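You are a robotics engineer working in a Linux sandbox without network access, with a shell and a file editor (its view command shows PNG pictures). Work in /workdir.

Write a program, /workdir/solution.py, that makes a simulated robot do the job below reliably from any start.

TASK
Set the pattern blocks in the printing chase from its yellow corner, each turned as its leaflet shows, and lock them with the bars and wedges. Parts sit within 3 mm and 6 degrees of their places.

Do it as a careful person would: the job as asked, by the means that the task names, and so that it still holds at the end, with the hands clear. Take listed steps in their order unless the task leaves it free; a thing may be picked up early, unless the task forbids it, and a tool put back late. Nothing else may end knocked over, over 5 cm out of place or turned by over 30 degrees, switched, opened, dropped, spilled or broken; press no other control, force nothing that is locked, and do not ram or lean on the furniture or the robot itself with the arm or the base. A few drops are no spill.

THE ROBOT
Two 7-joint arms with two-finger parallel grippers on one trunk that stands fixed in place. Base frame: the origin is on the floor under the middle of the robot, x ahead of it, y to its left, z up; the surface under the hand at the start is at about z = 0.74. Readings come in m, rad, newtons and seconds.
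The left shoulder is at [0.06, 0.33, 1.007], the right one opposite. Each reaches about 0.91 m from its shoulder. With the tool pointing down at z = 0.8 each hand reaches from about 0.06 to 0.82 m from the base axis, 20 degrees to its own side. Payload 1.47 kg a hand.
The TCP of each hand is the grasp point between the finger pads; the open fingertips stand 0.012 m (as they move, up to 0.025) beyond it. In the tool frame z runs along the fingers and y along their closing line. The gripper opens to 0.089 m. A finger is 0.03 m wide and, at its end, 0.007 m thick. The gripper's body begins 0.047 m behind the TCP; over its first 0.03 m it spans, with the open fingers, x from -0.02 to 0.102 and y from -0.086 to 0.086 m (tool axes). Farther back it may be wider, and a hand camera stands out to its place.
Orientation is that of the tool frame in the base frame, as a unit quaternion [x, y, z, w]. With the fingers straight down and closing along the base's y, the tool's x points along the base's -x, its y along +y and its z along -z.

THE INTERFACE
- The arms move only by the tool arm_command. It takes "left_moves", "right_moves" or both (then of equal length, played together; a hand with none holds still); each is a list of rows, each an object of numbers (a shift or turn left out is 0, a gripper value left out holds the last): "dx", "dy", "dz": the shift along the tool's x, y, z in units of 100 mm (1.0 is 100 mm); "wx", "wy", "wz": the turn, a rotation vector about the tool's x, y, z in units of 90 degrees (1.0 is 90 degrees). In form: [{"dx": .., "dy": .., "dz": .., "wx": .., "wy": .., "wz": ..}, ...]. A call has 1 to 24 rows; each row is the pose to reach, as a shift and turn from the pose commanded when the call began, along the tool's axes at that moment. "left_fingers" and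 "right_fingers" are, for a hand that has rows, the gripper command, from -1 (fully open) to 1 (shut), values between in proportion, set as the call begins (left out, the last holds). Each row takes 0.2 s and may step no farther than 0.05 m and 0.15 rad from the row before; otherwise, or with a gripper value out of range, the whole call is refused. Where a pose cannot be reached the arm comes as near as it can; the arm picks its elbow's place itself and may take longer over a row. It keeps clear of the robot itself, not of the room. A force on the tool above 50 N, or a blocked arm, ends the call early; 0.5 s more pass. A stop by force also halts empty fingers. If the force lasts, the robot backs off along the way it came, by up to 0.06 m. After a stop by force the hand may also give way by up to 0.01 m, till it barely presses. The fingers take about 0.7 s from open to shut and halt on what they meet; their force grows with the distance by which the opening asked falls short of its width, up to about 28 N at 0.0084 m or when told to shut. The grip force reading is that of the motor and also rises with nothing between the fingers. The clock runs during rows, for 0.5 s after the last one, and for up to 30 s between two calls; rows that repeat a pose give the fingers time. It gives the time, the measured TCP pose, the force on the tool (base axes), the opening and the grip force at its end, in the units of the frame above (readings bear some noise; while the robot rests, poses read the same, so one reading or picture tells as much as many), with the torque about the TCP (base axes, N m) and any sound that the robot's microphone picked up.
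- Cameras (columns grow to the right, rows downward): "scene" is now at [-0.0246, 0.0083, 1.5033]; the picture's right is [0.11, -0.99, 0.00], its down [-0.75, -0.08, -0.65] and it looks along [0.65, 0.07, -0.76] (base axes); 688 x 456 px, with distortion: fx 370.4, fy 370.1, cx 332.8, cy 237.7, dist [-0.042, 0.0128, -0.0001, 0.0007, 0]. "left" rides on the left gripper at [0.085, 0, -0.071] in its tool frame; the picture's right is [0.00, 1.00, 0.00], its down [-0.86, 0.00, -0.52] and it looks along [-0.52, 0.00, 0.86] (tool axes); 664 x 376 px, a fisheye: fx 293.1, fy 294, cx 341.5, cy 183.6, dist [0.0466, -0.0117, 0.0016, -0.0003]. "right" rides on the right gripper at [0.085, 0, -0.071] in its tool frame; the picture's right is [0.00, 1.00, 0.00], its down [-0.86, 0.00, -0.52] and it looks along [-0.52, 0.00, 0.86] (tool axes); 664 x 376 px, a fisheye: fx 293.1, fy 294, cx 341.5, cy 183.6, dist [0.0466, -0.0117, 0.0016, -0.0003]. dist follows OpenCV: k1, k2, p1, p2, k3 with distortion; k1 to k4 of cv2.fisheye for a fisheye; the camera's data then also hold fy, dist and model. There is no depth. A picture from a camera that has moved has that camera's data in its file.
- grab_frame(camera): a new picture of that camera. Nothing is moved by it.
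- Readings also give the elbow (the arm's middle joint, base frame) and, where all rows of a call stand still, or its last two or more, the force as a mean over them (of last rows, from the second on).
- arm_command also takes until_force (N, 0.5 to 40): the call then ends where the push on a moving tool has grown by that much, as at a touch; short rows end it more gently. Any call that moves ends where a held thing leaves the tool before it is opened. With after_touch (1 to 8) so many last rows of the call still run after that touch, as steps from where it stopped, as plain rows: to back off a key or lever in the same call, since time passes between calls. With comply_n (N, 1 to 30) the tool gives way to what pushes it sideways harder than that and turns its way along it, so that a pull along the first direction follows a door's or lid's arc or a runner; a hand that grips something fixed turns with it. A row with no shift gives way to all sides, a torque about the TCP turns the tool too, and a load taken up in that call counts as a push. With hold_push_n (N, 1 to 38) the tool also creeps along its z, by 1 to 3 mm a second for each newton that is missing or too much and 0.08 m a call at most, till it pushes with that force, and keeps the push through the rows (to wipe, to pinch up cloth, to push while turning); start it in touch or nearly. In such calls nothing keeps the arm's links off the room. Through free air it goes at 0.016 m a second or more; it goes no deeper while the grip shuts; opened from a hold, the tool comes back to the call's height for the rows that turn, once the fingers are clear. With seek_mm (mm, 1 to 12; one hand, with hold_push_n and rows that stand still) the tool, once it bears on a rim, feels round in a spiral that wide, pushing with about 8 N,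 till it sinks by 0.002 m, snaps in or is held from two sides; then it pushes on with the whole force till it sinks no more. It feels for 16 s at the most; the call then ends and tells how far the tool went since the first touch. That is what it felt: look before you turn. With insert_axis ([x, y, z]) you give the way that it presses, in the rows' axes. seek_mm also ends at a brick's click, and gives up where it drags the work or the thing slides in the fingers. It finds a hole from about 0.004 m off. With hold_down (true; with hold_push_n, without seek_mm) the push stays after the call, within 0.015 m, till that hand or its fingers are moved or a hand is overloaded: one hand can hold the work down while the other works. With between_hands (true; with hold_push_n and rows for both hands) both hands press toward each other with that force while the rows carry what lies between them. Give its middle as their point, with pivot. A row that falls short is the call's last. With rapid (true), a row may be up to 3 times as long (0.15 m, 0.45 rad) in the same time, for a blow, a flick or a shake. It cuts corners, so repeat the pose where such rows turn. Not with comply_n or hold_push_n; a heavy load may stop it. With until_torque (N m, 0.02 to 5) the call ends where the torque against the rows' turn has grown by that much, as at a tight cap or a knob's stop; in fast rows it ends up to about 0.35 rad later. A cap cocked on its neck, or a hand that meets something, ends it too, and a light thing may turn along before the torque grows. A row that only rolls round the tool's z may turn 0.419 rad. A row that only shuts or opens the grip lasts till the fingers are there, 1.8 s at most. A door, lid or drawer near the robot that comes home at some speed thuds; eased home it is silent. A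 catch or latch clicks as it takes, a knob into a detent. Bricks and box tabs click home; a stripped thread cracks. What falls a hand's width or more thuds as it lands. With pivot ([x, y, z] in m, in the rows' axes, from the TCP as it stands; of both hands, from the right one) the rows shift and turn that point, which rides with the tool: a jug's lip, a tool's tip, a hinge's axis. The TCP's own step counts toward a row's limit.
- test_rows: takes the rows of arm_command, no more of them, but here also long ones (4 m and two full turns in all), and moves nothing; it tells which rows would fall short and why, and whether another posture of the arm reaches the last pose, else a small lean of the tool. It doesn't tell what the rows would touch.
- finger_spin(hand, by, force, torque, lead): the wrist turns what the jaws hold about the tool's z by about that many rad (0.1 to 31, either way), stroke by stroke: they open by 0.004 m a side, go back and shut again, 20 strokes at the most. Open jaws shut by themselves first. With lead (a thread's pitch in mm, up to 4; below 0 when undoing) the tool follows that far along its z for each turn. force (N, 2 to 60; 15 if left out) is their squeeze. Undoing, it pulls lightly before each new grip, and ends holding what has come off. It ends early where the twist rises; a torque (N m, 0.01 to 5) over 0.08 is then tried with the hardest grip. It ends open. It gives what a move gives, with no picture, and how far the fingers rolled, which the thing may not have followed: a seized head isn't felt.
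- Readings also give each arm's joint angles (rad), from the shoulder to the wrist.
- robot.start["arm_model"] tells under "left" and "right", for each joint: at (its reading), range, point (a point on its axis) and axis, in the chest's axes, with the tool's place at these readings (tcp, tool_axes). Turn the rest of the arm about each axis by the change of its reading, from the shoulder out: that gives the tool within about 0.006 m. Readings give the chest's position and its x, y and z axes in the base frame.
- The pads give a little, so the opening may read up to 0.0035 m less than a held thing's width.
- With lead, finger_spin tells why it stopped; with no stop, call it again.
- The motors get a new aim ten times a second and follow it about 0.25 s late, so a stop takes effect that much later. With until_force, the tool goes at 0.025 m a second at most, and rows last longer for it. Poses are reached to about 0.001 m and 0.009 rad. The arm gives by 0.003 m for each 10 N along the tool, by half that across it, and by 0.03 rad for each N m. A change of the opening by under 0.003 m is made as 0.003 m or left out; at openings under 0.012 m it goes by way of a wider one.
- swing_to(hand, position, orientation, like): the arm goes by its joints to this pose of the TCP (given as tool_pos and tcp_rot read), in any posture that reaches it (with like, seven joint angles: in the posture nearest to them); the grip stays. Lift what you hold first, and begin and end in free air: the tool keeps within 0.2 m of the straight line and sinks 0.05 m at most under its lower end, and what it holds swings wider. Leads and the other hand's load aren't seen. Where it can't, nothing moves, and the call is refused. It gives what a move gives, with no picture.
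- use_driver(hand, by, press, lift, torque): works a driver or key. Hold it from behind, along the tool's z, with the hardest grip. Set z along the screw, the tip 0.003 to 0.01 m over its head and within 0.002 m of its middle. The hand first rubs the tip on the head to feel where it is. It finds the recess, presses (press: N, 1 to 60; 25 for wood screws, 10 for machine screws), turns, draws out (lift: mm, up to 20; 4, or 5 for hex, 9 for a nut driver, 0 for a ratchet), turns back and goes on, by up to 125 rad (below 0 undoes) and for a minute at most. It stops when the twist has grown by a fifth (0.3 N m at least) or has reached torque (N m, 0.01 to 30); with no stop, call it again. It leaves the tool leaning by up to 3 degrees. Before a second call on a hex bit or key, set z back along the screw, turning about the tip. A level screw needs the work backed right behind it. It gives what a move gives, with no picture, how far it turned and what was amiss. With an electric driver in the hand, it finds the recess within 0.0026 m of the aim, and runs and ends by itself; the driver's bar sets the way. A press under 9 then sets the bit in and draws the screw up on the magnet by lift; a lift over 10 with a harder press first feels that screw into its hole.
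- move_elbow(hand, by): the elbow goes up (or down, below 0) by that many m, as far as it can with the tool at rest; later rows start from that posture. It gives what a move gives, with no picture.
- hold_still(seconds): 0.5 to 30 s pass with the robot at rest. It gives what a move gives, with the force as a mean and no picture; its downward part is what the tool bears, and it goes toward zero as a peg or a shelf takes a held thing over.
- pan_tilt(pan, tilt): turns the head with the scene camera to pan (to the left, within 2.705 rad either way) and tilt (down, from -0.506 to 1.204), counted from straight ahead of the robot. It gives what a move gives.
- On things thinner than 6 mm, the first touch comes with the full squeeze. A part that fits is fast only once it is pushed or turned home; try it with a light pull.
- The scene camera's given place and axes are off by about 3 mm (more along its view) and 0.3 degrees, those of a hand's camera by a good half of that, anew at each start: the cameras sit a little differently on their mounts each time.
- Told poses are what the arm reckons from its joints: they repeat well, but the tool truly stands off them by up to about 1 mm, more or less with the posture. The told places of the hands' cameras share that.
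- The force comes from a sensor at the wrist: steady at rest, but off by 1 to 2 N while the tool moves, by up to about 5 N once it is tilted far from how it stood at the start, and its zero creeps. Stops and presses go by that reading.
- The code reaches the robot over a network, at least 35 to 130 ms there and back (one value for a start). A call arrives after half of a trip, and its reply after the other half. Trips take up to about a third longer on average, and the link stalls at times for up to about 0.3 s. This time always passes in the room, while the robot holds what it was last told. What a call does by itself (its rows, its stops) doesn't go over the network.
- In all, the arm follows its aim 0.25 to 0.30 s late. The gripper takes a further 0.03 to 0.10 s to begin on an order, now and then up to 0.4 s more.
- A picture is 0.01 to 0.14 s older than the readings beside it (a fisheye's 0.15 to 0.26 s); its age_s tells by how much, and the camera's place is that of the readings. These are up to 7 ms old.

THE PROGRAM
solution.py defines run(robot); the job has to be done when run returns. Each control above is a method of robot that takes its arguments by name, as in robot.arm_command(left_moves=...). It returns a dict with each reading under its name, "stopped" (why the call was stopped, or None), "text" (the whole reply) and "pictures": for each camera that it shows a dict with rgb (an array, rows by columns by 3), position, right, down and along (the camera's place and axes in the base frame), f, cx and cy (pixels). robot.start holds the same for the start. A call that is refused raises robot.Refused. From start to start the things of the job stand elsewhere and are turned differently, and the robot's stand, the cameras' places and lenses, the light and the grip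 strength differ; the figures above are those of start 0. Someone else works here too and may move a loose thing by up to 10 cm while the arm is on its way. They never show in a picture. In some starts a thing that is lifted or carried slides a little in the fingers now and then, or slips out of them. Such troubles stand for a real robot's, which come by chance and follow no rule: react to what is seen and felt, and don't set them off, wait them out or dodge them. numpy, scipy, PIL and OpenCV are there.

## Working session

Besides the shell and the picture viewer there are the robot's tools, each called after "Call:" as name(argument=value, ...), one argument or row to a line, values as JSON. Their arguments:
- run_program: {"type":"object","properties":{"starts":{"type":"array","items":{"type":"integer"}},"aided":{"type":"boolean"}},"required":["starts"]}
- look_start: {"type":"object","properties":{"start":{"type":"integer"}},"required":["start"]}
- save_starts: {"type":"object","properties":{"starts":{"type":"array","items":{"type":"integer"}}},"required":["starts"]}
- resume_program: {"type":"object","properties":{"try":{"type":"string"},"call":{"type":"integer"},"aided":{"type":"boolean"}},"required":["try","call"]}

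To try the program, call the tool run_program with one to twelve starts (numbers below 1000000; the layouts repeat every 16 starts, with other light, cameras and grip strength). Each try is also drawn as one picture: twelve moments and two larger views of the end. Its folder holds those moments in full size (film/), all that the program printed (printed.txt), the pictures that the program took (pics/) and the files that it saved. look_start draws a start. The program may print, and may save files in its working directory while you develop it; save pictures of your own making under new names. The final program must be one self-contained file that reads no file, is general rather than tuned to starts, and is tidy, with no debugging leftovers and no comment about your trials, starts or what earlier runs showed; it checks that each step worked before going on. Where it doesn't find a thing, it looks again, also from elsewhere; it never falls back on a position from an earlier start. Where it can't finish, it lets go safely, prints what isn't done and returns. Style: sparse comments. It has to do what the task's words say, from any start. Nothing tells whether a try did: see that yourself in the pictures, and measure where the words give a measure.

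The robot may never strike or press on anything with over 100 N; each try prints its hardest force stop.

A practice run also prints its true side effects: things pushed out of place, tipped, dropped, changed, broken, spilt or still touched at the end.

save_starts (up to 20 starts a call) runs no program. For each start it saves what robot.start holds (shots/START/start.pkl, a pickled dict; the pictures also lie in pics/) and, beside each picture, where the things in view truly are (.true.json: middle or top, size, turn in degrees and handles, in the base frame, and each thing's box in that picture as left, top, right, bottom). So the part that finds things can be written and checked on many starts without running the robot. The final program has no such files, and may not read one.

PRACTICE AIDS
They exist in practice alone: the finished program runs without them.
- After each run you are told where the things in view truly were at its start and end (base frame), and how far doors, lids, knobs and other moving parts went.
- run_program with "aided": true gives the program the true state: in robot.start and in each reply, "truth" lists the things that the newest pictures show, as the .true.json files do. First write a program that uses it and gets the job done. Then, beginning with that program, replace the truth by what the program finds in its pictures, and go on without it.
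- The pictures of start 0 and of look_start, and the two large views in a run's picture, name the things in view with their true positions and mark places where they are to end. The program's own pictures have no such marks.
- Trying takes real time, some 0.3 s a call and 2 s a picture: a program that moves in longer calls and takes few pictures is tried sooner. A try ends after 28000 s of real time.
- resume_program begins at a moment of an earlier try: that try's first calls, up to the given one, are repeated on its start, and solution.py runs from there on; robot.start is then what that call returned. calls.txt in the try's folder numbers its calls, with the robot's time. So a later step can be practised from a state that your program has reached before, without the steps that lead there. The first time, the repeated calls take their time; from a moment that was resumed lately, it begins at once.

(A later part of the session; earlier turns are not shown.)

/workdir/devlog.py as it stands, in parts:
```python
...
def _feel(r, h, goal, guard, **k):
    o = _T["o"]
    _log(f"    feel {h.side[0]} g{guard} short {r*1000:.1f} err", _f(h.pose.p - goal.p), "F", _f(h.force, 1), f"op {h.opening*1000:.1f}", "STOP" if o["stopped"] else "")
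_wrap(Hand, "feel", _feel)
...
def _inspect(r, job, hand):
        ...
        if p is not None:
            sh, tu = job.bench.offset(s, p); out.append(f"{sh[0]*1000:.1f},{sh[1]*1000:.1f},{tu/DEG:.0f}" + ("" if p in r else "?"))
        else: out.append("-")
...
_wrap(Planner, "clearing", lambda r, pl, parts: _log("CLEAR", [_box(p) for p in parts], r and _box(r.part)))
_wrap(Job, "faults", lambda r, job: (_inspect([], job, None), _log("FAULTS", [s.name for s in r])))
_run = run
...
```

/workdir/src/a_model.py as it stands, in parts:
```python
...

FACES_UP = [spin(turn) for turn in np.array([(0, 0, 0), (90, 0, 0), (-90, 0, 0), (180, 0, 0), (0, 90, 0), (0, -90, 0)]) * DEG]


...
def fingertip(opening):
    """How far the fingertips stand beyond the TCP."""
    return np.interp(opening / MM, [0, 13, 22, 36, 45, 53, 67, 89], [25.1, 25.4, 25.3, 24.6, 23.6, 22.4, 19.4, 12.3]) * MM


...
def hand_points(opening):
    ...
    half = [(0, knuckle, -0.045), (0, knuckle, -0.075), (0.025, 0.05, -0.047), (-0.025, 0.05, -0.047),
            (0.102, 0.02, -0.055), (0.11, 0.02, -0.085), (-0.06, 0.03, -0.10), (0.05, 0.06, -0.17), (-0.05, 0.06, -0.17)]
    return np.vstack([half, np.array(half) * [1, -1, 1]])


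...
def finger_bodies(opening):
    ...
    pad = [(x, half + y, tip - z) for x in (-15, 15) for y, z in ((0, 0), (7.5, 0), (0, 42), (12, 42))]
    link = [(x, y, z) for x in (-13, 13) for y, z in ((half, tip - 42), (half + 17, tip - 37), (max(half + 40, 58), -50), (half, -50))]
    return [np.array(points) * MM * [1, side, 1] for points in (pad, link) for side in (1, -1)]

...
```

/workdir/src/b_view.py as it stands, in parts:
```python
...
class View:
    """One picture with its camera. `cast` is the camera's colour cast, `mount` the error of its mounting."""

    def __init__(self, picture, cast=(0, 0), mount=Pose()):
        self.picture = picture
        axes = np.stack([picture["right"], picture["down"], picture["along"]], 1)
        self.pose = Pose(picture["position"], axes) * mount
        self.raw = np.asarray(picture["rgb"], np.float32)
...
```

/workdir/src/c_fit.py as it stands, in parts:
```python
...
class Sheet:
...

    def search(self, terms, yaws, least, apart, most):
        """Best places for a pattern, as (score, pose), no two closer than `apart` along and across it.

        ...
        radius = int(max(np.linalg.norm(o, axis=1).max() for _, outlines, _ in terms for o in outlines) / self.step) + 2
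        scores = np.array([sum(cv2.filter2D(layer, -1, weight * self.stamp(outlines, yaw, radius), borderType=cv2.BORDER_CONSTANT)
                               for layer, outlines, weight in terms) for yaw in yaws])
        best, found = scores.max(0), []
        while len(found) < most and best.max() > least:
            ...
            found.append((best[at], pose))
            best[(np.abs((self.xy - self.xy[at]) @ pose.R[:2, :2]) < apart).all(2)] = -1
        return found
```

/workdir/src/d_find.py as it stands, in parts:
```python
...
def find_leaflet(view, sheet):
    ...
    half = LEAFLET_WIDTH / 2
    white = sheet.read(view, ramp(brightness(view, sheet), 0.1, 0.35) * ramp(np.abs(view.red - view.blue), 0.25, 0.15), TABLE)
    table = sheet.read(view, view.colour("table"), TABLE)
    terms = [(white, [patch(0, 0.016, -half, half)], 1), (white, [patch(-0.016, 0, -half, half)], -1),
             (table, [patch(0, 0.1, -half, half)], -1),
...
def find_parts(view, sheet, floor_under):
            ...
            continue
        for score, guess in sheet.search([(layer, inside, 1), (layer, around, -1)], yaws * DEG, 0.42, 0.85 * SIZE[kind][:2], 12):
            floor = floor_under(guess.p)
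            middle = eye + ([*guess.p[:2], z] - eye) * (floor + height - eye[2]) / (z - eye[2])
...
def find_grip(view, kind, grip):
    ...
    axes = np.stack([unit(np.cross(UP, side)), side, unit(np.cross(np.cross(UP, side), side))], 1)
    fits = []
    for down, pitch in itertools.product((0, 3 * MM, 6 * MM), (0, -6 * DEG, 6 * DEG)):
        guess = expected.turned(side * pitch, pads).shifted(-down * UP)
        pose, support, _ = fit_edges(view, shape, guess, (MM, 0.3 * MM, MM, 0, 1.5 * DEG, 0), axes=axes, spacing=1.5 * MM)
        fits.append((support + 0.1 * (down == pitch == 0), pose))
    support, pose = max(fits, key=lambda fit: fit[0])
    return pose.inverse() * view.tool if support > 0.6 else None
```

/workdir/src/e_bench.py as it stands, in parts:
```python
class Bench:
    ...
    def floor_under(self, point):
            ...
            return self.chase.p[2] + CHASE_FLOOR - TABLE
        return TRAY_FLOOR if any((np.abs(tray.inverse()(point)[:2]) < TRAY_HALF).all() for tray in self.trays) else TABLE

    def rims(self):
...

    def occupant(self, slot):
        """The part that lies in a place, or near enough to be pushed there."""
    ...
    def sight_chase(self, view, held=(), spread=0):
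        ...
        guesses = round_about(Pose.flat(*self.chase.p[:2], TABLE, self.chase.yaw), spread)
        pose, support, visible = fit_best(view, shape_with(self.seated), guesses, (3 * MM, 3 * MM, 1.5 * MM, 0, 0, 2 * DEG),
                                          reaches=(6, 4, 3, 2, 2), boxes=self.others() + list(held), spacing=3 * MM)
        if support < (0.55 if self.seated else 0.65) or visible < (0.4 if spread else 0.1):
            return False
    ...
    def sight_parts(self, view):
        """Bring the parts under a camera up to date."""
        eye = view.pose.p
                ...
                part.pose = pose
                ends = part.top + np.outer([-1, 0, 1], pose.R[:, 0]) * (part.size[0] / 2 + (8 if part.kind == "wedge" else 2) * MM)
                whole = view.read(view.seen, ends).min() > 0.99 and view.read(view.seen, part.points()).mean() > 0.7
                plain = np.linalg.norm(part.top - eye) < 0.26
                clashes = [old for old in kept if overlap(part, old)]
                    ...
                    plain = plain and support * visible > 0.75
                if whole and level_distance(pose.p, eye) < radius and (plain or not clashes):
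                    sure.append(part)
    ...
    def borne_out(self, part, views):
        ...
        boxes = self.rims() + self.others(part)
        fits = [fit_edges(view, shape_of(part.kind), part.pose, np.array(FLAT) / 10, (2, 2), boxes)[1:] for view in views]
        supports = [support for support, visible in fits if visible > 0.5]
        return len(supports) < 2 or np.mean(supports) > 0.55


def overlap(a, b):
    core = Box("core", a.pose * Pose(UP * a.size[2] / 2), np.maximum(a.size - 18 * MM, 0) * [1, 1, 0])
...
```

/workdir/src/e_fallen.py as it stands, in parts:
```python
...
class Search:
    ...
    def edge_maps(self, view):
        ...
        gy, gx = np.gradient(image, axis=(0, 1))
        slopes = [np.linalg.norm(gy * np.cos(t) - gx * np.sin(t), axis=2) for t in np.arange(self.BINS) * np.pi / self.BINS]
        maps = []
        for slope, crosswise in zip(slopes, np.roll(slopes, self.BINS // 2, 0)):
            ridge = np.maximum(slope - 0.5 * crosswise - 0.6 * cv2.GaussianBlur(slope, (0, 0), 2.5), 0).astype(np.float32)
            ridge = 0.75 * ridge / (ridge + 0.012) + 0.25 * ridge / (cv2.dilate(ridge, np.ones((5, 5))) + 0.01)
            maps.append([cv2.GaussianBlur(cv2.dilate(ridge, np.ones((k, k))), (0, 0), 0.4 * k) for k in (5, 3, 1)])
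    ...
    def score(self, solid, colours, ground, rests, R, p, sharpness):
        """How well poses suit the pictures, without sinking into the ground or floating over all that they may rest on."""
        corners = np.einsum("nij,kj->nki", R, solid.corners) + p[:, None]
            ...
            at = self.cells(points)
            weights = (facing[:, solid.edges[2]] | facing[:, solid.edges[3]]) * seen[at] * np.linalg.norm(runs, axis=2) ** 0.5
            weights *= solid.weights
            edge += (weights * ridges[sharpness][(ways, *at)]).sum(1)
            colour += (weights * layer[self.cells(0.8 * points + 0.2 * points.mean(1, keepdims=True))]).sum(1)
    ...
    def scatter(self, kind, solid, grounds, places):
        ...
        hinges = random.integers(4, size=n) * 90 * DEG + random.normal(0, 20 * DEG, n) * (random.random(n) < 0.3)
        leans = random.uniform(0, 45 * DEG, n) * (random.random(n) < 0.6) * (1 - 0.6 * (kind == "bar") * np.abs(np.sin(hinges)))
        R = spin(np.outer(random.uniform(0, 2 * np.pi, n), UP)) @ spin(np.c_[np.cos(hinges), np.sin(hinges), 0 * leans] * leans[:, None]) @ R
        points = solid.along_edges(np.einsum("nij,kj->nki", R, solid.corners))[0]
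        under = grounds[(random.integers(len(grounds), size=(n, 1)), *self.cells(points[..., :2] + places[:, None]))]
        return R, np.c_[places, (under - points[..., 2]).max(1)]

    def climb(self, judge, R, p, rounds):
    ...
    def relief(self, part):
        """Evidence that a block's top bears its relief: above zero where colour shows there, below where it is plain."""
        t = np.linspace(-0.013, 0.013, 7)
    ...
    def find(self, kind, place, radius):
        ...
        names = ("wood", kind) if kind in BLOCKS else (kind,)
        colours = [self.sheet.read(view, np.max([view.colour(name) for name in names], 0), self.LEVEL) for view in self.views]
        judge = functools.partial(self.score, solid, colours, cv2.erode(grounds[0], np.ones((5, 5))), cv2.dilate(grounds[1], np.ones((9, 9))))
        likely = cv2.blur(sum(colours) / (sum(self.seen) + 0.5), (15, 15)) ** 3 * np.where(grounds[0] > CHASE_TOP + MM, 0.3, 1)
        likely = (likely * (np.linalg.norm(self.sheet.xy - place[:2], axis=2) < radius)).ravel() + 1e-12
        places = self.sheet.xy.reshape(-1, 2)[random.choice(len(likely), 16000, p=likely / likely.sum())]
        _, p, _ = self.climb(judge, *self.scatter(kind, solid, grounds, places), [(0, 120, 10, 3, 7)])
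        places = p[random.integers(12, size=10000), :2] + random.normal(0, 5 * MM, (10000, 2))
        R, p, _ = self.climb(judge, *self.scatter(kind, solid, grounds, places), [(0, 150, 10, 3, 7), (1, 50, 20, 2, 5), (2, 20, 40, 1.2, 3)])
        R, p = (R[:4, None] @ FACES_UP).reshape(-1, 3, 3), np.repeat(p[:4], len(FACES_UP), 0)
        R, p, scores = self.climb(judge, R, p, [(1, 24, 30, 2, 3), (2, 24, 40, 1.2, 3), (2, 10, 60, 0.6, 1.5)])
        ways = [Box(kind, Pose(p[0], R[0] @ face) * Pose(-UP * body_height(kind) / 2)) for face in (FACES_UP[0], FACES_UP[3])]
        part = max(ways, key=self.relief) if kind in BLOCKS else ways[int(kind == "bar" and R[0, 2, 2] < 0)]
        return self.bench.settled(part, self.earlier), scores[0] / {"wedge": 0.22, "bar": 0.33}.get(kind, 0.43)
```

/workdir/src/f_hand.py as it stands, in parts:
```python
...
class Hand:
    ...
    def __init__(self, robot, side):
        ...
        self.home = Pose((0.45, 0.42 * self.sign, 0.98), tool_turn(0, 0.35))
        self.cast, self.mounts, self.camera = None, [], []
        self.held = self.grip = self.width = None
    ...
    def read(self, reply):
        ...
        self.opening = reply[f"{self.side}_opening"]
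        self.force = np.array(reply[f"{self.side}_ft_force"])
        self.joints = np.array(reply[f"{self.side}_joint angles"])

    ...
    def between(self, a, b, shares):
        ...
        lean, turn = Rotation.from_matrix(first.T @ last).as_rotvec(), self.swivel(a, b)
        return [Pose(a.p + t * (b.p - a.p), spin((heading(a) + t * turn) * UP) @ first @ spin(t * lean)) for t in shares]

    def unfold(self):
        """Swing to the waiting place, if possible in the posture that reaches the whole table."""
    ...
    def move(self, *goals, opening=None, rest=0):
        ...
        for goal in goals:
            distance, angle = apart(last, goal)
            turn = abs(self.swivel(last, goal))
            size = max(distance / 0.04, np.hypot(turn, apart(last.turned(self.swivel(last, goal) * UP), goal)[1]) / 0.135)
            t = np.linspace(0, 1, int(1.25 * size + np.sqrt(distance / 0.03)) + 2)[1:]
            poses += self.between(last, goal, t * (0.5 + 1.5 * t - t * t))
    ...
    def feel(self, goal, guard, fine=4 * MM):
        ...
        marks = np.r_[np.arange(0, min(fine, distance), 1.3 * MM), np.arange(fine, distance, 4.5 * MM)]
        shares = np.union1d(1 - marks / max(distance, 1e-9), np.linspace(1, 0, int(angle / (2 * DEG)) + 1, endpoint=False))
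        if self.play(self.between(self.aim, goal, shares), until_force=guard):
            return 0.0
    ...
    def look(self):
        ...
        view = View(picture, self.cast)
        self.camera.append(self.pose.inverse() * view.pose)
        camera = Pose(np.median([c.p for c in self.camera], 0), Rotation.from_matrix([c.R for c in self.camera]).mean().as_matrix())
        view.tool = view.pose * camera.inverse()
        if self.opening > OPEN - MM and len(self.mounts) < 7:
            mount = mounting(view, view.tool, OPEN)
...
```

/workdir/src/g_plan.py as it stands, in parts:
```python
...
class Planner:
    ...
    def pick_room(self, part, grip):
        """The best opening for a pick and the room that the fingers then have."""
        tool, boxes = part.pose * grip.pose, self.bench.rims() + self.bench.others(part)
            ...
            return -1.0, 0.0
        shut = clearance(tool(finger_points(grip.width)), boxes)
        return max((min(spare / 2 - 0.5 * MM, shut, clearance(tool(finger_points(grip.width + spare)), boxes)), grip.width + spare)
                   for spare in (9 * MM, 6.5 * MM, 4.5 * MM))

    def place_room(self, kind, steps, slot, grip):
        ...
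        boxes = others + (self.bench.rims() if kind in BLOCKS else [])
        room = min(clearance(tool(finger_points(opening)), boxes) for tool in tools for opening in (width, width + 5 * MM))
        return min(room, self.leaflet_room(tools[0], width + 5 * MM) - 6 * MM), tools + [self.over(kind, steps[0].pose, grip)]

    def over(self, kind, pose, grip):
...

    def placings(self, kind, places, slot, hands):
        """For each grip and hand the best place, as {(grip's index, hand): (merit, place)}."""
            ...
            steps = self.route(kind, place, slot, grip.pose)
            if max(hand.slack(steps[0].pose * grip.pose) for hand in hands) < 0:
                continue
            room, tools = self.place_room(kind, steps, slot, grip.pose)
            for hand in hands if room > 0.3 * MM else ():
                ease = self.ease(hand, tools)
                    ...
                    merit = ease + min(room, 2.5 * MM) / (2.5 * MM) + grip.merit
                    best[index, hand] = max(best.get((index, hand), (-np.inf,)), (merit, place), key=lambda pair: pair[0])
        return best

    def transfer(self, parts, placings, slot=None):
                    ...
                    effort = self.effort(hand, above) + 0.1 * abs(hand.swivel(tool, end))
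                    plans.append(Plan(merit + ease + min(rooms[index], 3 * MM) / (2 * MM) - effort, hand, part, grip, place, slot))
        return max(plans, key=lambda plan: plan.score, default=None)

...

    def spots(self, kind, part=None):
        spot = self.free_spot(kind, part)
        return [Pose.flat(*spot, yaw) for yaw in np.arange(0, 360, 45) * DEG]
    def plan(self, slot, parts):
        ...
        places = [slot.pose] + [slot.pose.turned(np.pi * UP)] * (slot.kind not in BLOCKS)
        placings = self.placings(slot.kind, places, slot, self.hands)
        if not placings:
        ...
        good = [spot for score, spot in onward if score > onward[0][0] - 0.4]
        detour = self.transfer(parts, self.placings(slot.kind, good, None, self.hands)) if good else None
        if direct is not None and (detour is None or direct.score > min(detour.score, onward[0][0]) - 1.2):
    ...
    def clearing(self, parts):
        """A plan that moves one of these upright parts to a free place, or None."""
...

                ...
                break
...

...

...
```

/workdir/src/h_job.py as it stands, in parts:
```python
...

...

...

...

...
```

```bash
cd /workdir && cat sub.py && cat > tidy1.py <<'EOF'
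from sub import sub, cut
sub("src/a_model.py",
('''FACES_UP = [spin(turn) for turn in np.array([(0, 0, 0), (90, 0, 0), (-90, 0, 0), (180, 0, 0), (0, 90, 0), (0, -90, 0)]) * DEG]
''','''FACES_UP = list(spin(np.array([(0, 0, 0), (90, 0, 0), (-90, 0, 0), (180, 0, 0), (0, 90, 0), (0, -90, 0)]) * DEG))
'''),
('''    return np.interp(opening / MM, [0, 13, 22, 36, 45, 53, 67, 89], [25.1, 25.4, 25.3, 24.6, 23.6, 22.4, 19.4, 12.3]) * MM
''','''    openings, tips = [0, 13, 22, 36, 45, 53, 67, 89], [25.1, 25.4, 25.3, 24.6, 23.6, 22.4, 19.4, 12.3]
    return np.interp(opening / MM, openings, tips) * MM
'''),
('''            (0.102, 0.02, -0.055), (0.11, 0.02, -0.085), (-0.06, 0.03, -0.10), (0.05, 0.06, -0.17), (-0.05, 0.06, -0.17)]
''','''            (0.102, 0.02, -0.055), (0.11, 0.02, -0.085),
            (-0.06, 0.03, -0.10), (0.05, 0.06, -0.17), (-0.05, 0.06, -0.17)]
'''),
('''    link = [(x, y, z) for x in (-13, 13) for y, z in ((half, tip - 42), (half + 17, tip - 37), (max(half + 40, 58), -50), (half, -50))]
''','''    section = (half, tip - 42), (half + 17, tip - 37), (max(half + 40, 58), -50), (half, -50)
    link = [(x, y, z) for x in (-13, 13) for y, z in section]
'''))
sub("src/b_view.py",
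('''`cast` is the camera's colour cast, `mount` the error of its mounting."""''','''`cast` is the camera's colour cast; `seen` masks what is of use."""'''),
('cast=(0, 0), mount=Pose()):','cast=(0, 0)):'),
('Pose(picture["position"], axes) * mount','Pose(picture["position"], axes)'))
sub("src/c_fit.py",
('''        scores = np.array([sum(cv2.filter2D(layer, -1, weight * self.stamp(outlines, yaw, radius), borderType=cv2.BORDER_CONSTANT)
                               for layer, outlines, weight in terms) for yaw in yaws])
''','''        spread = functools.partial(cv2.filter2D, borderType=cv2.BORDER_CONSTANT)
        scores = np.array([sum(spread(layer, -1, weight * self.stamp(outlines, yaw, radius))
                               for layer, outlines, weight in terms) for yaw in yaws])
'''),
('def search(self, terms, yaws, least, apart, most):','def search(self, terms, yaws, least, gap, most):'),
('no two closer than `apart` along','no two closer than `gap` along'),
(' < apart).all(2)',' < gap).all(2)'))
sub("src/d_find.py",
('''    white = sheet.read(view, ramp(brightness(view, sheet), 0.1, 0.35) * ramp(np.abs(view.red - view.blue), 0.25, 0.15), TABLE)
    table = sheet.read(view, view.colour("table"), TABLE)
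''','''    pale = ramp(brightness(view, sheet), 0.1, 0.35) * ramp(np.abs(view.red - view.blue), 0.25, 0.15)
    white, table = sheet.read(view, pale, TABLE), sheet.read(view, view.colour("table"), TABLE)
'''),
('''        for score, guess in sheet.search([(layer, inside, 1), (layer, around, -1)], yaws * DEG, 0.42, 0.85 * SIZE[kind][:2], 12):
''','''        terms = [(layer, inside, 1), (layer, around, -1)]
        for score, guess in sheet.search(terms, yaws * DEG, 0.42, 0.85 * SIZE[kind][:2], 12):
'''),
('''    fits = []
    for down''','''    fits, doubt = [], (MM, 0.3 * MM, MM, 0, 1.5 * DEG, 0)
    for down'''),
('guess, (MM, 0.3 * MM, MM, 0, 1.5 * DEG, 0), axes','guess, doubt, axes'),
('''    return pose.inverse() * view.tool if support > 0.6 else None
''','''    # A wedge's top mirrors the dark gripper, so that less of its edge shows.
    return pose.inverse() * view.tool if support > (0.45 if kind == "wedge" else 0.6) else None
'''))
sub("src/e_bench.py",
('''        return TRAY_FLOOR if any((np.abs(tray.inverse()(point)[:2]) < TRAY_HALF).all() for tray in self.trays) else TABLE
''','''        in_tray = any((np.abs(tray.inverse()(point)[:2]) < TRAY_HALF).all() for tray in self.trays)
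        return TRAY_FLOOR if in_tray else TABLE
'''),
('''        pose, support, visible = fit_best(view, shape_with(self.seated), guesses, (3 * MM, 3 * MM, 1.5 * MM, 0, 0, 2 * DEG),
                                          reaches=(6, 4, 3, 2, 2), boxes=self.others() + list(held), spacing=3 * MM)
''','''        doubt = (3 * MM, 3 * MM, 1.5 * MM, 0, 0, 2 * DEG)
        pose, support, visible = fit_best(view, shape_with(self.seated), guesses, doubt, reaches=(6, 4, 3, 2, 2),
                                          boxes=self.others() + list(held), spacing=3 * MM)
'''),
('''        fits = [fit_edges(view, shape_of(part.kind), part.pose, np.array(FLAT) / 10, (2, 2), boxes)[1:] for view in views]
        supports = [support for support, visible in fits if visible > 0.5]
''','''        fits = [fit_edges(view, shape_of(part.kind), part.pose, np.array(FLAT) / 10, (2, 2), boxes) for view in views]
        supports = [support for _, support, visible in fits if visible > 0.5]
'''),
('''                ends = part.top + np.outer([-1, 0, 1], pose.R[:, 0]) * (part.size[0] / 2 + (8 if part.kind == "wedge" else 2) * MM)
                whole = view.read(view.seen, ends).min() > 0.99 and view.read(view.seen, part.points()).mean() > 0.7
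''',''),
('if whole and level_distance(pose.p, eye)','if in_full_view(view, part) and level_distance(pose.p, eye)'),
('''def overlap(a, b):''','''def in_full_view(view, part):
    reach = part.size[0] / 2 + (8 if part.kind == "wedge" else 2) * MM
    ends = part.top + reach * np.outer([-1, 0, 1], part.pose.R[:, 0])
    return view.read(view.seen, ends).min() > 0.99 and view.read(view.seen, part.points()).mean() > 0.7


def overlap(a, b):'''),
('''        """Bring the parts under a camera up to date."""''','''        """Bring the parts under a camera up to date. Gives those that are measured well."""'''))
sub("src/e_fallen.py",
('''        slopes = [np.linalg.norm(gy * np.cos(t) - gx * np.sin(t), axis=2) for t in np.arange(self.BINS) * np.pi / self.BINS]
''','''        angles = np.arange(self.BINS) * np.pi / self.BINS
        slopes = [np.linalg.norm(gy * np.cos(t) - gx * np.sin(t), axis=2) for t in angles]
'''),
('''            ridge = np.maximum(slope - 0.5 * crosswise - 0.6 * cv2.GaussianBlur(slope, (0, 0), 2.5), 0).astype(np.float32)
''','''            around = cv2.GaussianBlur(slope, (0, 0), 2.5)
            ridge = np.maximum(slope - 0.5 * crosswise - 0.6 * around, 0).astype(np.float32)
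'''),
('"""How well poses suit the pictures, without sinking into the ground or floating over all that they may rest on."""',
 '"""How well poses suit the pictures, without sinking into the ground or floating over all rests."""'),
('''            weights = (facing[:, solid.edges[2]] | facing[:, solid.edges[3]]) * seen[at] * np.linalg.norm(runs, axis=2) ** 0.5
            weights *= solid.weights
''','''            shown = (facing[:, solid.edges[2]] | facing[:, solid.edges[3]]) * seen[at]
            weights = shown * np.linalg.norm(runs, axis=2) ** 0.5 * solid.weights
'''),
('''        leans = random.uniform(0, 45 * DEG, n) * (random.random(n) < 0.6) * (1 - 0.6 * (kind == "bar") * np.abs(np.sin(hinges)))
        R = spin(np.outer(random.uniform(0, 2 * np.pi, n), UP)) @ spin(np.c_[np.cos(hinges), np.sin(hinges), 0 * leans] * leans[:, None]) @ R
''','''        leans = random.uniform(0, 45 * DEG, n) * (random.random(n) < 0.6)
        if kind == "bar":
            leans *= 1 - 0.6 * np.abs(np.sin(hinges))
        tipped = spin(np.c_[np.cos(hinges), np.sin(hinges), np.zeros(n)] * leans[:, None])
        R = spin(np.outer(random.uniform(0, 2 * np.pi, n), UP)) @ tipped @ R
'''),
('"""Evidence that a block\'s top bears its relief: above zero where colour shows there, below where it is plain."""',
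 '"""Evidence that a block\'s top bears its relief: above zero where colour shows there, else below."""'),
('''        colours = [self.sheet.read(view, np.max([view.colour(name) for name in names], 0), self.LEVEL) for view in self.views]
        judge = functools.partial(self.score, solid, colours, cv2.erode(grounds[0], np.ones((5, 5))), cv2.dilate(grounds[1], np.ones((9, 9))))
        likely = cv2.blur(sum(colours) / (sum(self.seen) + 0.5), (15, 15)) ** 3 * np.where(grounds[0] > CHASE_TOP + MM, 0.3, 1)
        likely = (likely * (np.linalg.norm(self.sheet.xy - place[:2], axis=2) < radius)).ravel() + 1e-12
        places = self.sheet.xy.reshape(-1, 2)[random.choice(len(likely), 16000, p=likely / likely.sum())]
        _, p, _ = self.climb(judge, *self.scatter(kind, solid, grounds, places), [(0, 120, 10, 3, 7)])
        places = p[random.integers(12, size=10000), :2] + random.normal(0, 5 * MM, (10000, 2))
        R, p, _ = self.climb(judge, *self.scatter(kind, solid, grounds, places), [(0, 150, 10, 3, 7), (1, 50, 20, 2, 5), (2, 20, 40, 1.2, 3)])
''','''        colours = [self.sheet.read(view, np.max([view.colour(name) for name in names], 0), self.LEVEL)
                   for view in self.views]
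        ground, rests = cv2.erode(grounds[0], np.ones((5, 5))), cv2.dilate(grounds[1], np.ones((9, 9)))
        judge = functools.partial(self.score, solid, colours, ground, rests)
        likely = cv2.blur(sum(colours) / (sum(self.seen) + 0.5), (15, 15)) ** 3
        likely = likely * np.where(grounds[0] > CHASE_TOP + MM, 0.3, 1)
        likely = (likely * (np.linalg.norm(self.sheet.xy - place[:2], axis=2) < radius)).ravel() + 1e-12

        places = self.sheet.xy.reshape(-1, 2)[random.choice(len(likely), 16000, p=likely / likely.sum())]
        R, p = self.scatter(kind, solid, grounds, places)
        R, p, _ = self.climb(judge, R, p, [(0, 120, 10, 3, 7)])
        places = p[random.integers(12, size=10000), :2] + random.normal(0, 5 * MM, (10000, 2))
        R, p = self.scatter(kind, solid, grounds, places)
        R, p, _ = self.climb(judge, R, p, [(0, 150, 10, 3, 7), (1, 50, 20, 2, 5), (2, 20, 40, 1.2, 3)])
'''),
('''        ways = [Box(kind, Pose(p[0], R[0] @ face) * Pose(-UP * body_height(kind) / 2)) for face in (FACES_UP[0], FACES_UP[3])]
''','''
        foot = Pose(-UP * body_height(kind) / 2)
        ways = [Box(kind, Pose(p[0], R[0] @ face) * foot) for face in (FACES_UP[0], FACES_UP[3])]
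'''))
sub("src/f_hand.py",
('''        return [Pose(a.p + t * (b.p - a.p), spin((heading(a) + t * turn) * UP) @ first @ spin(t * lean)) for t in shares]
''','''        return [Pose(a.p + t * (b.p - a.p), spin((heading(a) + t * turn) * UP) @ first @ spin(t * lean))
                for t in shares]
'''),
('''        row = re.search(r"fall short: rows? (\\d+)", self.call("test_rows", **self.rows([pose for pose, _ in legs]))["text"])
''','''        verdict = self.call("test_rows", **self.rows([pose for pose, _ in legs]))["text"]
        row = re.search(r"fall short: rows? (\\d+)", verdict)
'''),
('''            distance, angle = apart(last, goal)
            turn = abs(self.swivel(last, goal))
            size = max(distance / 0.04, np.hypot(turn, apart(last.turned(self.swivel(last, goal) * UP), goal)[1]) / 0.135)
''','''            turn = self.swivel(last, goal)
            distance, lean = apart(last.turned(turn * UP), goal)
            size = max(distance / 0.04, np.hypot(turn, lean) / 0.135)
'''),
('''        shares = np.union1d(1 - marks / max(distance, 1e-9), np.linspace(1, 0, int(angle / (2 * DEG)) + 1, endpoint=False))
''','''        turns = np.linspace(1, 0, int(angle / (2 * DEG)) + 1, endpoint=False)
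        shares = np.union1d(1 - marks / max(distance, 1e-9), turns)
'''),
('''        self.force = np.array(reply[f"{self.side}_ft_force"])
''',''),
('''        self.camera.append(self.pose.inverse() * view.pose)
        camera = Pose(np.median([c.p for c in self.camera], 0), Rotation.from_matrix([c.R for c in self.camera]).mean().as_matrix())
        view.tool = view.pose * camera.inverse()
''','''        self.cameras.append(self.pose.inverse() * view.pose)
        turn = Rotation.from_matrix([camera.R for camera in self.cameras]).mean().as_matrix()
        view.tool = view.pose * Pose(np.median([camera.p for camera in self.cameras], 0), turn).inverse()
'''),
('self.cast, self.mounts, self.camera = None, [], []','self.cast, self.mounts, self.cameras = None, [], []'))
sub("src/g_plan.py",
('''        shut = clearance(tool(finger_points(grip.width)), boxes)
        return max((min(spare / 2 - 0.5 * MM, shut, clearance(tool(finger_points(grip.width + spare)), boxes)), grip.width + spare)
                   for spare in (9 * MM, 6.5 * MM, 4.5 * MM))
''','''        shut, rooms = clearance(tool(finger_points(grip.width)), boxes), []
        for spare in (9 * MM, 6.5 * MM, 4.5 * MM):
            opened = clearance(tool(finger_points(grip.width + spare)), boxes)
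            rooms.append((min(spare / 2 - 0.5 * MM, shut, opened), grip.width + spare))
        return max(rooms)
'''),
('''        """The best opening for a pick and the room that the fingers then have."""''','''        """The most room that the fingers can have for a pick, with the opening for it."""'''),
('''        """The best opening for picking a fallen part, and the room that the fingers then have."""''','''        """The most room that the fingers can have for picking a fallen part, with the opening for it."""'''),
('''        room = min(clearance(tool(finger_points(opening)), boxes) for tool in tools for opening in (width, width + 5 * MM))
        return min(room, self.leaflet_room(tools[0], width + 5 * MM) - 6 * MM), tools + [self.over(kind, steps[0].pose, grip)]
''','''        opened = width + 5 * MM
        room = min(clearance(tool(finger_points(opening)), boxes) for tool in tools for opening in (width, opened))
        room = min(room, self.leaflet_room(tools[0], opened) - 6 * MM)
        return room, tools + [self.over(kind, steps[0].pose, grip)]
'''),
('''                    best[index, hand] = max(best.get((index, hand), (-np.inf,)), (merit, place), key=lambda pair: pair[0])
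''','''                    if (index, hand) not in best or merit > best[index, hand][0]:
                        best[index, hand] = merit, place
'''),
('''                    plans.append(Plan(merit + ease + min(rooms[index], 3 * MM) / (2 * MM) - effort, hand, part, grip, place, slot))
''','''                    score = merit + ease + min(rooms[index], 3 * MM) / (2 * MM) - effort
                    plans.append(Plan(score, hand, part, grip, place, slot))
'''),
('''        plans = [self.transfer([part], self.placings(part.kind, self.spots(part.kind), None, self.hands)) for part in parts]
''','''        plans = [self.transfer([part], self.placings(part.kind, self.spots(part.kind))) for part in parts]
'''),
('def placings(self, kind, places, slot, hands):','def placings(self, kind, places, slot=None):'),
('if max(hand.slack(steps[0].pose * grip.pose) for hand in hands) < 0:','if max(hand.slack(steps[0].pose * grip.pose) for hand in self.hands) < 0:'),
('for hand in hands if room > 0.3 * MM else ():','for hand in self.hands if room > 0.3 * MM else ():'),
('self.placings(slot.kind, places, slot, self.hands)','self.placings(slot.kind, places, slot)'),
('self.placings(slot.kind, good, None, self.hands)','self.placings(slot.kind, good)'),
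('''    def spots(self, kind, part=None):
        spot = self.free_spot(kind, part)''','''    def spots(self, kind):
        spot = self.free_spot(kind)'''),
('''            rooms.append((min(spare / 2 - MM, clearance(points, boxes), points[:, 2].min() - part.bottom), grip.width + spare))
            if rooms[-1][0] == spare / 2 - MM:
''','''            room = min(clearance(points, boxes), points[:, 2].min() - part.bottom)
            rooms.append((min(spare / 2 - MM, room), grip.width + spare))
            if room >= spare / 2 - MM:
'''),
('''        kind, boxes, spot, plans = part.kind, self.bench.rims() + self.bench.others(part), self.free_spot(part.kind, part), []
''','''        kind, boxes = part.kind, self.bench.rims() + self.bench.others(part)
        spot, plans = self.free_spot(kind, part), []
'''),
('''                fit = [(merit, grip) for merit, grip in picks if (rest * grip.pose)(finger_points(grip.width + 8 * MM))[:, 2].min() > 1.5 * MM]
''','''                fit = [(merit, grip) for merit, grip in picks
                       if (rest * grip.pose)(finger_points(grip.width + 8 * MM))[:, 2].min() > 1.5 * MM]
'''),
('''                        plans += self.layings(part, grip, rest, spot, merit + 6 * turn[2, 2] - 20 * Box(kind, rest).centre[2], boxes)
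''','''                        merit += 6 * turn[2, 2] - 20 * Box(kind, rest).centre[2]
                        plans += self.layings(part, grip, rest, spot, merit, boxes)
'''),
('"""The best hand and pose for work with shut fingers; `place_tool` gives poses and merits for a turn of the tool."""',
 '"""The best hand and poses for work with shut fingers; `place_tool` offers poses for a turn of the tool."""'),
('''                            options.append((merit + ease - abs(tilt - ideal_tilt) - 3 * self.effort(hand, tools[0]), hand, tools))
''','''                            cost = abs(tilt - ideal_tilt) + 3 * self.effort(hand, tools[0])
                            options.append((merit + ease - cost, hand, tools))
'''),
('''            vias = [tool.shifted(pull * unit((hand.shoulder - tool.p) * [1, 0.5, 0])) for tool in (start, goal)] * (pull > 0)
            stops = [start] + vias + [goal]
''','''            vias = [tool.shifted(pull * unit((hand.shoulder - tool.p) * [1, 0.5, 0])) for tool in (start, goal)]
            stops = [start, *vias, goal] if pull else [start, goal]
'''))
sub("src/h_job.py",
('''        spots = sorted([spot for spot in spots if self.bench.on_table(spot, -0.05)], key=lambda spot: level_distance(spot, place))
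''','''        spots = [spot for spot in spots if self.bench.on_table(spot, -0.05)]
        spots.sort(key=lambda spot: level_distance(spot, place))
'''),
('''        points = finger_points(0)
        self.travel(hand, raised(start, points, self.bench.carry), raised(start, points, SKIM), opening=0, rest=1)
''','''        self.hover(hand, start, SKIM)
'''),
('''        points = finger_points(0)
        self.travel(hand, raised(tool, points, self.bench.carry), raised(tool, points, SKIM + 4 * MM), opening=0, rest=1)
''','''        self.hover(hand, tool, SKIM + 4 * MM)
'''),
('''        self.rise(hand)
        return hand

''','''        self.rise(hand)

'''),
('''    def push(self, part, way, distance):
''','''    def hover(self, hand, tool, height):
        """Bring the shut fingers to a height over a pose."""
        self.travel(hand, *[raised(tool, finger_points(0), z) for z in (self.bench.carry, height)], opening=0, rest=1)

    def push(self, part, way, distance):
'''),
('''"""The longer distance that a block has yet to go toward the yellow corner, with the chase's axis along which it lags."""''',
 '''"""The longer distance that a block has yet to go toward the yellow corner, with the chase's axis for it."""'''),
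('''        line = [other for other in self.bench.seated + [slot] if np.linalg.norm(np.cross(other.pose.p - slot.pose.p, axis)) < MM]
        self.push(self.placed(max(line, key=lambda other: other.pose.p @ axis)), -self.bench.chase.R @ axis, distance)
''','''        line = [other for other in self.bench.seated + [slot]
                if np.linalg.norm(np.cross(other.pose.p - slot.pose.p, axis)) < MM]
        last = max(line, key=lambda other: other.pose.p @ axis)
        self.push(self.placed(last), -self.bench.chase.R @ axis, distance)
'''),
('''        turn = nearest_face(hand.aim * hand.grip.inverse())
        places = [spot * resting(hand.held, turn) for spot in self.planner.spots(hand.held)]
        place = max(places, key=lambda place: (self.planner.ease(hand, [place * hand.grip]) or -9) - 0.3 * abs(hand.twist(place * hand.grip)))
''','''        def comfort(place):
            tool = place * hand.grip
            return (self.planner.ease(hand, [tool]) or -9) - 0.3 * abs(hand.twist(tool))

        turn = nearest_face(hand.aim * hand.grip.inverse())
        place = max((spot * resting(hand.held, turn) for spot in self.planner.spots(hand.held)), key=comfort)
'''),
('''        self.bench.sight_chase(view)
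        return self.bench.sight_parts(view)
''','''        self.bench.sight_chase(view)
        self.bench.sight_parts(view)
'''))
EOF
python3 tidy1.py && sed -i 's/_f(h.force, 1)/_f(_T["o"][h.side + "_ft_force"], 1)/g; s/("" if p in r else "?")/""/' devlog.py && ./mk.sh && grep -n '.\{121,\}' src/*.py
```

```text
def sub(p, *pairs):
    p='/workdir/'+p; s=open(p).read()
    for a,b in pairs:
        assert s.count(a)==1,(p,a,s.count(a))
        s=s.replace(a,b)
    open(p,'w').write(s)
def cut(p,a,b,new):
    p='/workdir/'+p; s=open(p).read(); assert s.count(a)==1,(a,s.count(a)); i=s.index(a); j=s.index(b,i) if b else len(s)
    open(p,'w').write(s[:i]+new+s[j:])
2104 solution.py
```

```bash
cd /workdir && cat > tidy2.py <<'EOF'
from sub import sub, cut
sub("src/h_job.py",
('''                bench.sight_trays(view)
                bench.sight_parts(view)

''','''                bench.sight_trays(view)
                bench.sight_parts(view)
        self.account(bench.trays[0].p)

'''),
('''        try:
            self.lay(hand, place, slot, 0)
        except Trouble:
            self.check_held(hand)
            self.lay(hand, place, slot, 0.03)
''','''        for extra_height in (0, 0.03):
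            with contextlib.suppress(Trouble):
                self.lay(hand, place, slot, extra_height)
                break
            self.check_held(hand)
        else:
            self.planner.snags.append((hand, hand.aim))
            raise Trouble(f"the {hand.held} does not go into its place")
'''),
('''        if turn is FACES_UP[0]:
            self.put(hand, place, None)
        else:
            self.lower(hand, place * hand.grip)
''','''        self.lower(hand, place * hand.grip)
'''),
('''        return [slot for slot in self.slots if slot not in self.bench.seated]
''','''        return [slot for slot in self.slots if self.bench is None or slot not in self.bench.seated]
'''))
cut("src/h_job.py", "    def faults(self):", None, '''    def check_forme(self):
        """Look the finished forme over; only the parts that are seen within the limits count as seated."""
        bench, good = self.bench, set()
        for side in [np.zeros(3), *SIDES]:
            if len(good) == len(self.slots):
                break
            view = self.look_down(bench.chase.p + side, 0.89, self.active)
            bench.sight_chase(view)
            sure = bench.sight_parts(view)
            good |= {slot for slot in self.slots if bench.occupant(slot) in sure and bench.within_limits(slot)}
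        bench.seated = [slot for slot in self.slots if slot in good]

    def advance(self):
        """Take one step; where it goes wrong, note the place to look into."""
        try:
            if self.leads:
                self.recover()
            self.step()
        except Trouble as trouble:
            self.hindrance = trouble
            self.leads.append(self.active.aim([0, 0, 0.02]) if trouble.place is None else trouble.place)
            if isinstance(trouble, OutOfReach):
                self.planner.snags.append((self.active, self.active.aim))
                with contextlib.suppress(Trouble):
                    self.park(self.active)

    def work(self):
        try:
            self.survey()
        except Trouble:
            self.survey()
        most = tries = 0
        while self.unfilled():
            if len(self.bench.seated) > most:
                most, tries = len(self.bench.seated), 0
            if tries > PATIENCE:
                raise self.hindrance
            tries += 1
            self.advance()
        self.check_forme()

    def let_go_all(self):
        for hand in self.hands:
            if hand.holds():
                self.empty(hand)

    def withdraw(self):
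        if self.planner is not None:
            self.park(self.active)
            self.engage(self.active)


def run(robot):
    job = Job(robot)
    for stage in (job.work, job.let_go_all, job.withdraw):
        try:
            stage()
        except Exception as trouble:
            print("Stopped:", trouble)
    for slot in job.unfilled():
        print(f"Not done: the {slot.name} is not seen to be in its place")
''')
sub("src/h_job.py",
('''        self.active, self.leads = self.hands[0], []
''','''        self.active, self.leads = self.hands[0], []
        self.hindrance = Trouble("the work makes no headway")
'''))
sub("src/e_bench.py",
('''    def occupant(self, slot):''','''    def within_limits(self, slot):
        shift, turn = self.offset(slot, self.occupant(slot))
        return np.linalg.norm(shift) < 3 * MM and abs(turn) < 6 * DEG

    def occupant(self, slot):'''))
sub("devlog.py",
('''_wrap(Job, "faults", lambda r, job: (_inspect([], job, None), _log("FAULTS", [s.name for s in r])))''',
 '''_wrap(Job, "check_forme", lambda r, job: (_inspect([], job, None), _log("FAULTS", [s.name for s in job.unfilled()])))'''))
EOF
python3 tidy2.py && ./mk.sh && grep -n '.\{121,\}' src/*.py; grep -n "def put" -A16 src/h_job.py
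```

```text
2118 solution.py
218:    def put(self, hand, place, slot):
219-        """Lay the held part in a place, at the second try if need be, and let go of it."""
220-        for extra_height in (0, 0.03):
221-            with contextlib.suppress(Trouble):
222-                self.lay(hand, place, slot, extra_height)
223-                break
224-            self.check_held(hand)
225-        else:
226-            self.planner.snags.append((hand, hand.aim))
227-            raise Trouble(f"the {hand.held} does not go into its place")
228-        pose = hand.aim * hand.grip.inverse()
229-        self.bench.parts.append(Box(hand.held, Pose.flat(*pose.p[:2], self.bench.floor_under(pose.p), pose.yaw)))
230-        self.let_go(hand, 5 * MM)
231-
232-    def let_go(self, hand, spare):
233-        hand.set_fingers(hand.width + spare)
234-        hand.held = None
```

```bash
cd /workdir && python3 - <<'EOF'
from sub import sub
sub("src/h_job.py",('''            self.park(self.active)
            self.engage(self.active)
''','''            for hand in (self.active, *self.hands):
                self.park(hand)
'''))
EOF
./mk.sh
```

```text
2118 solution.py
```

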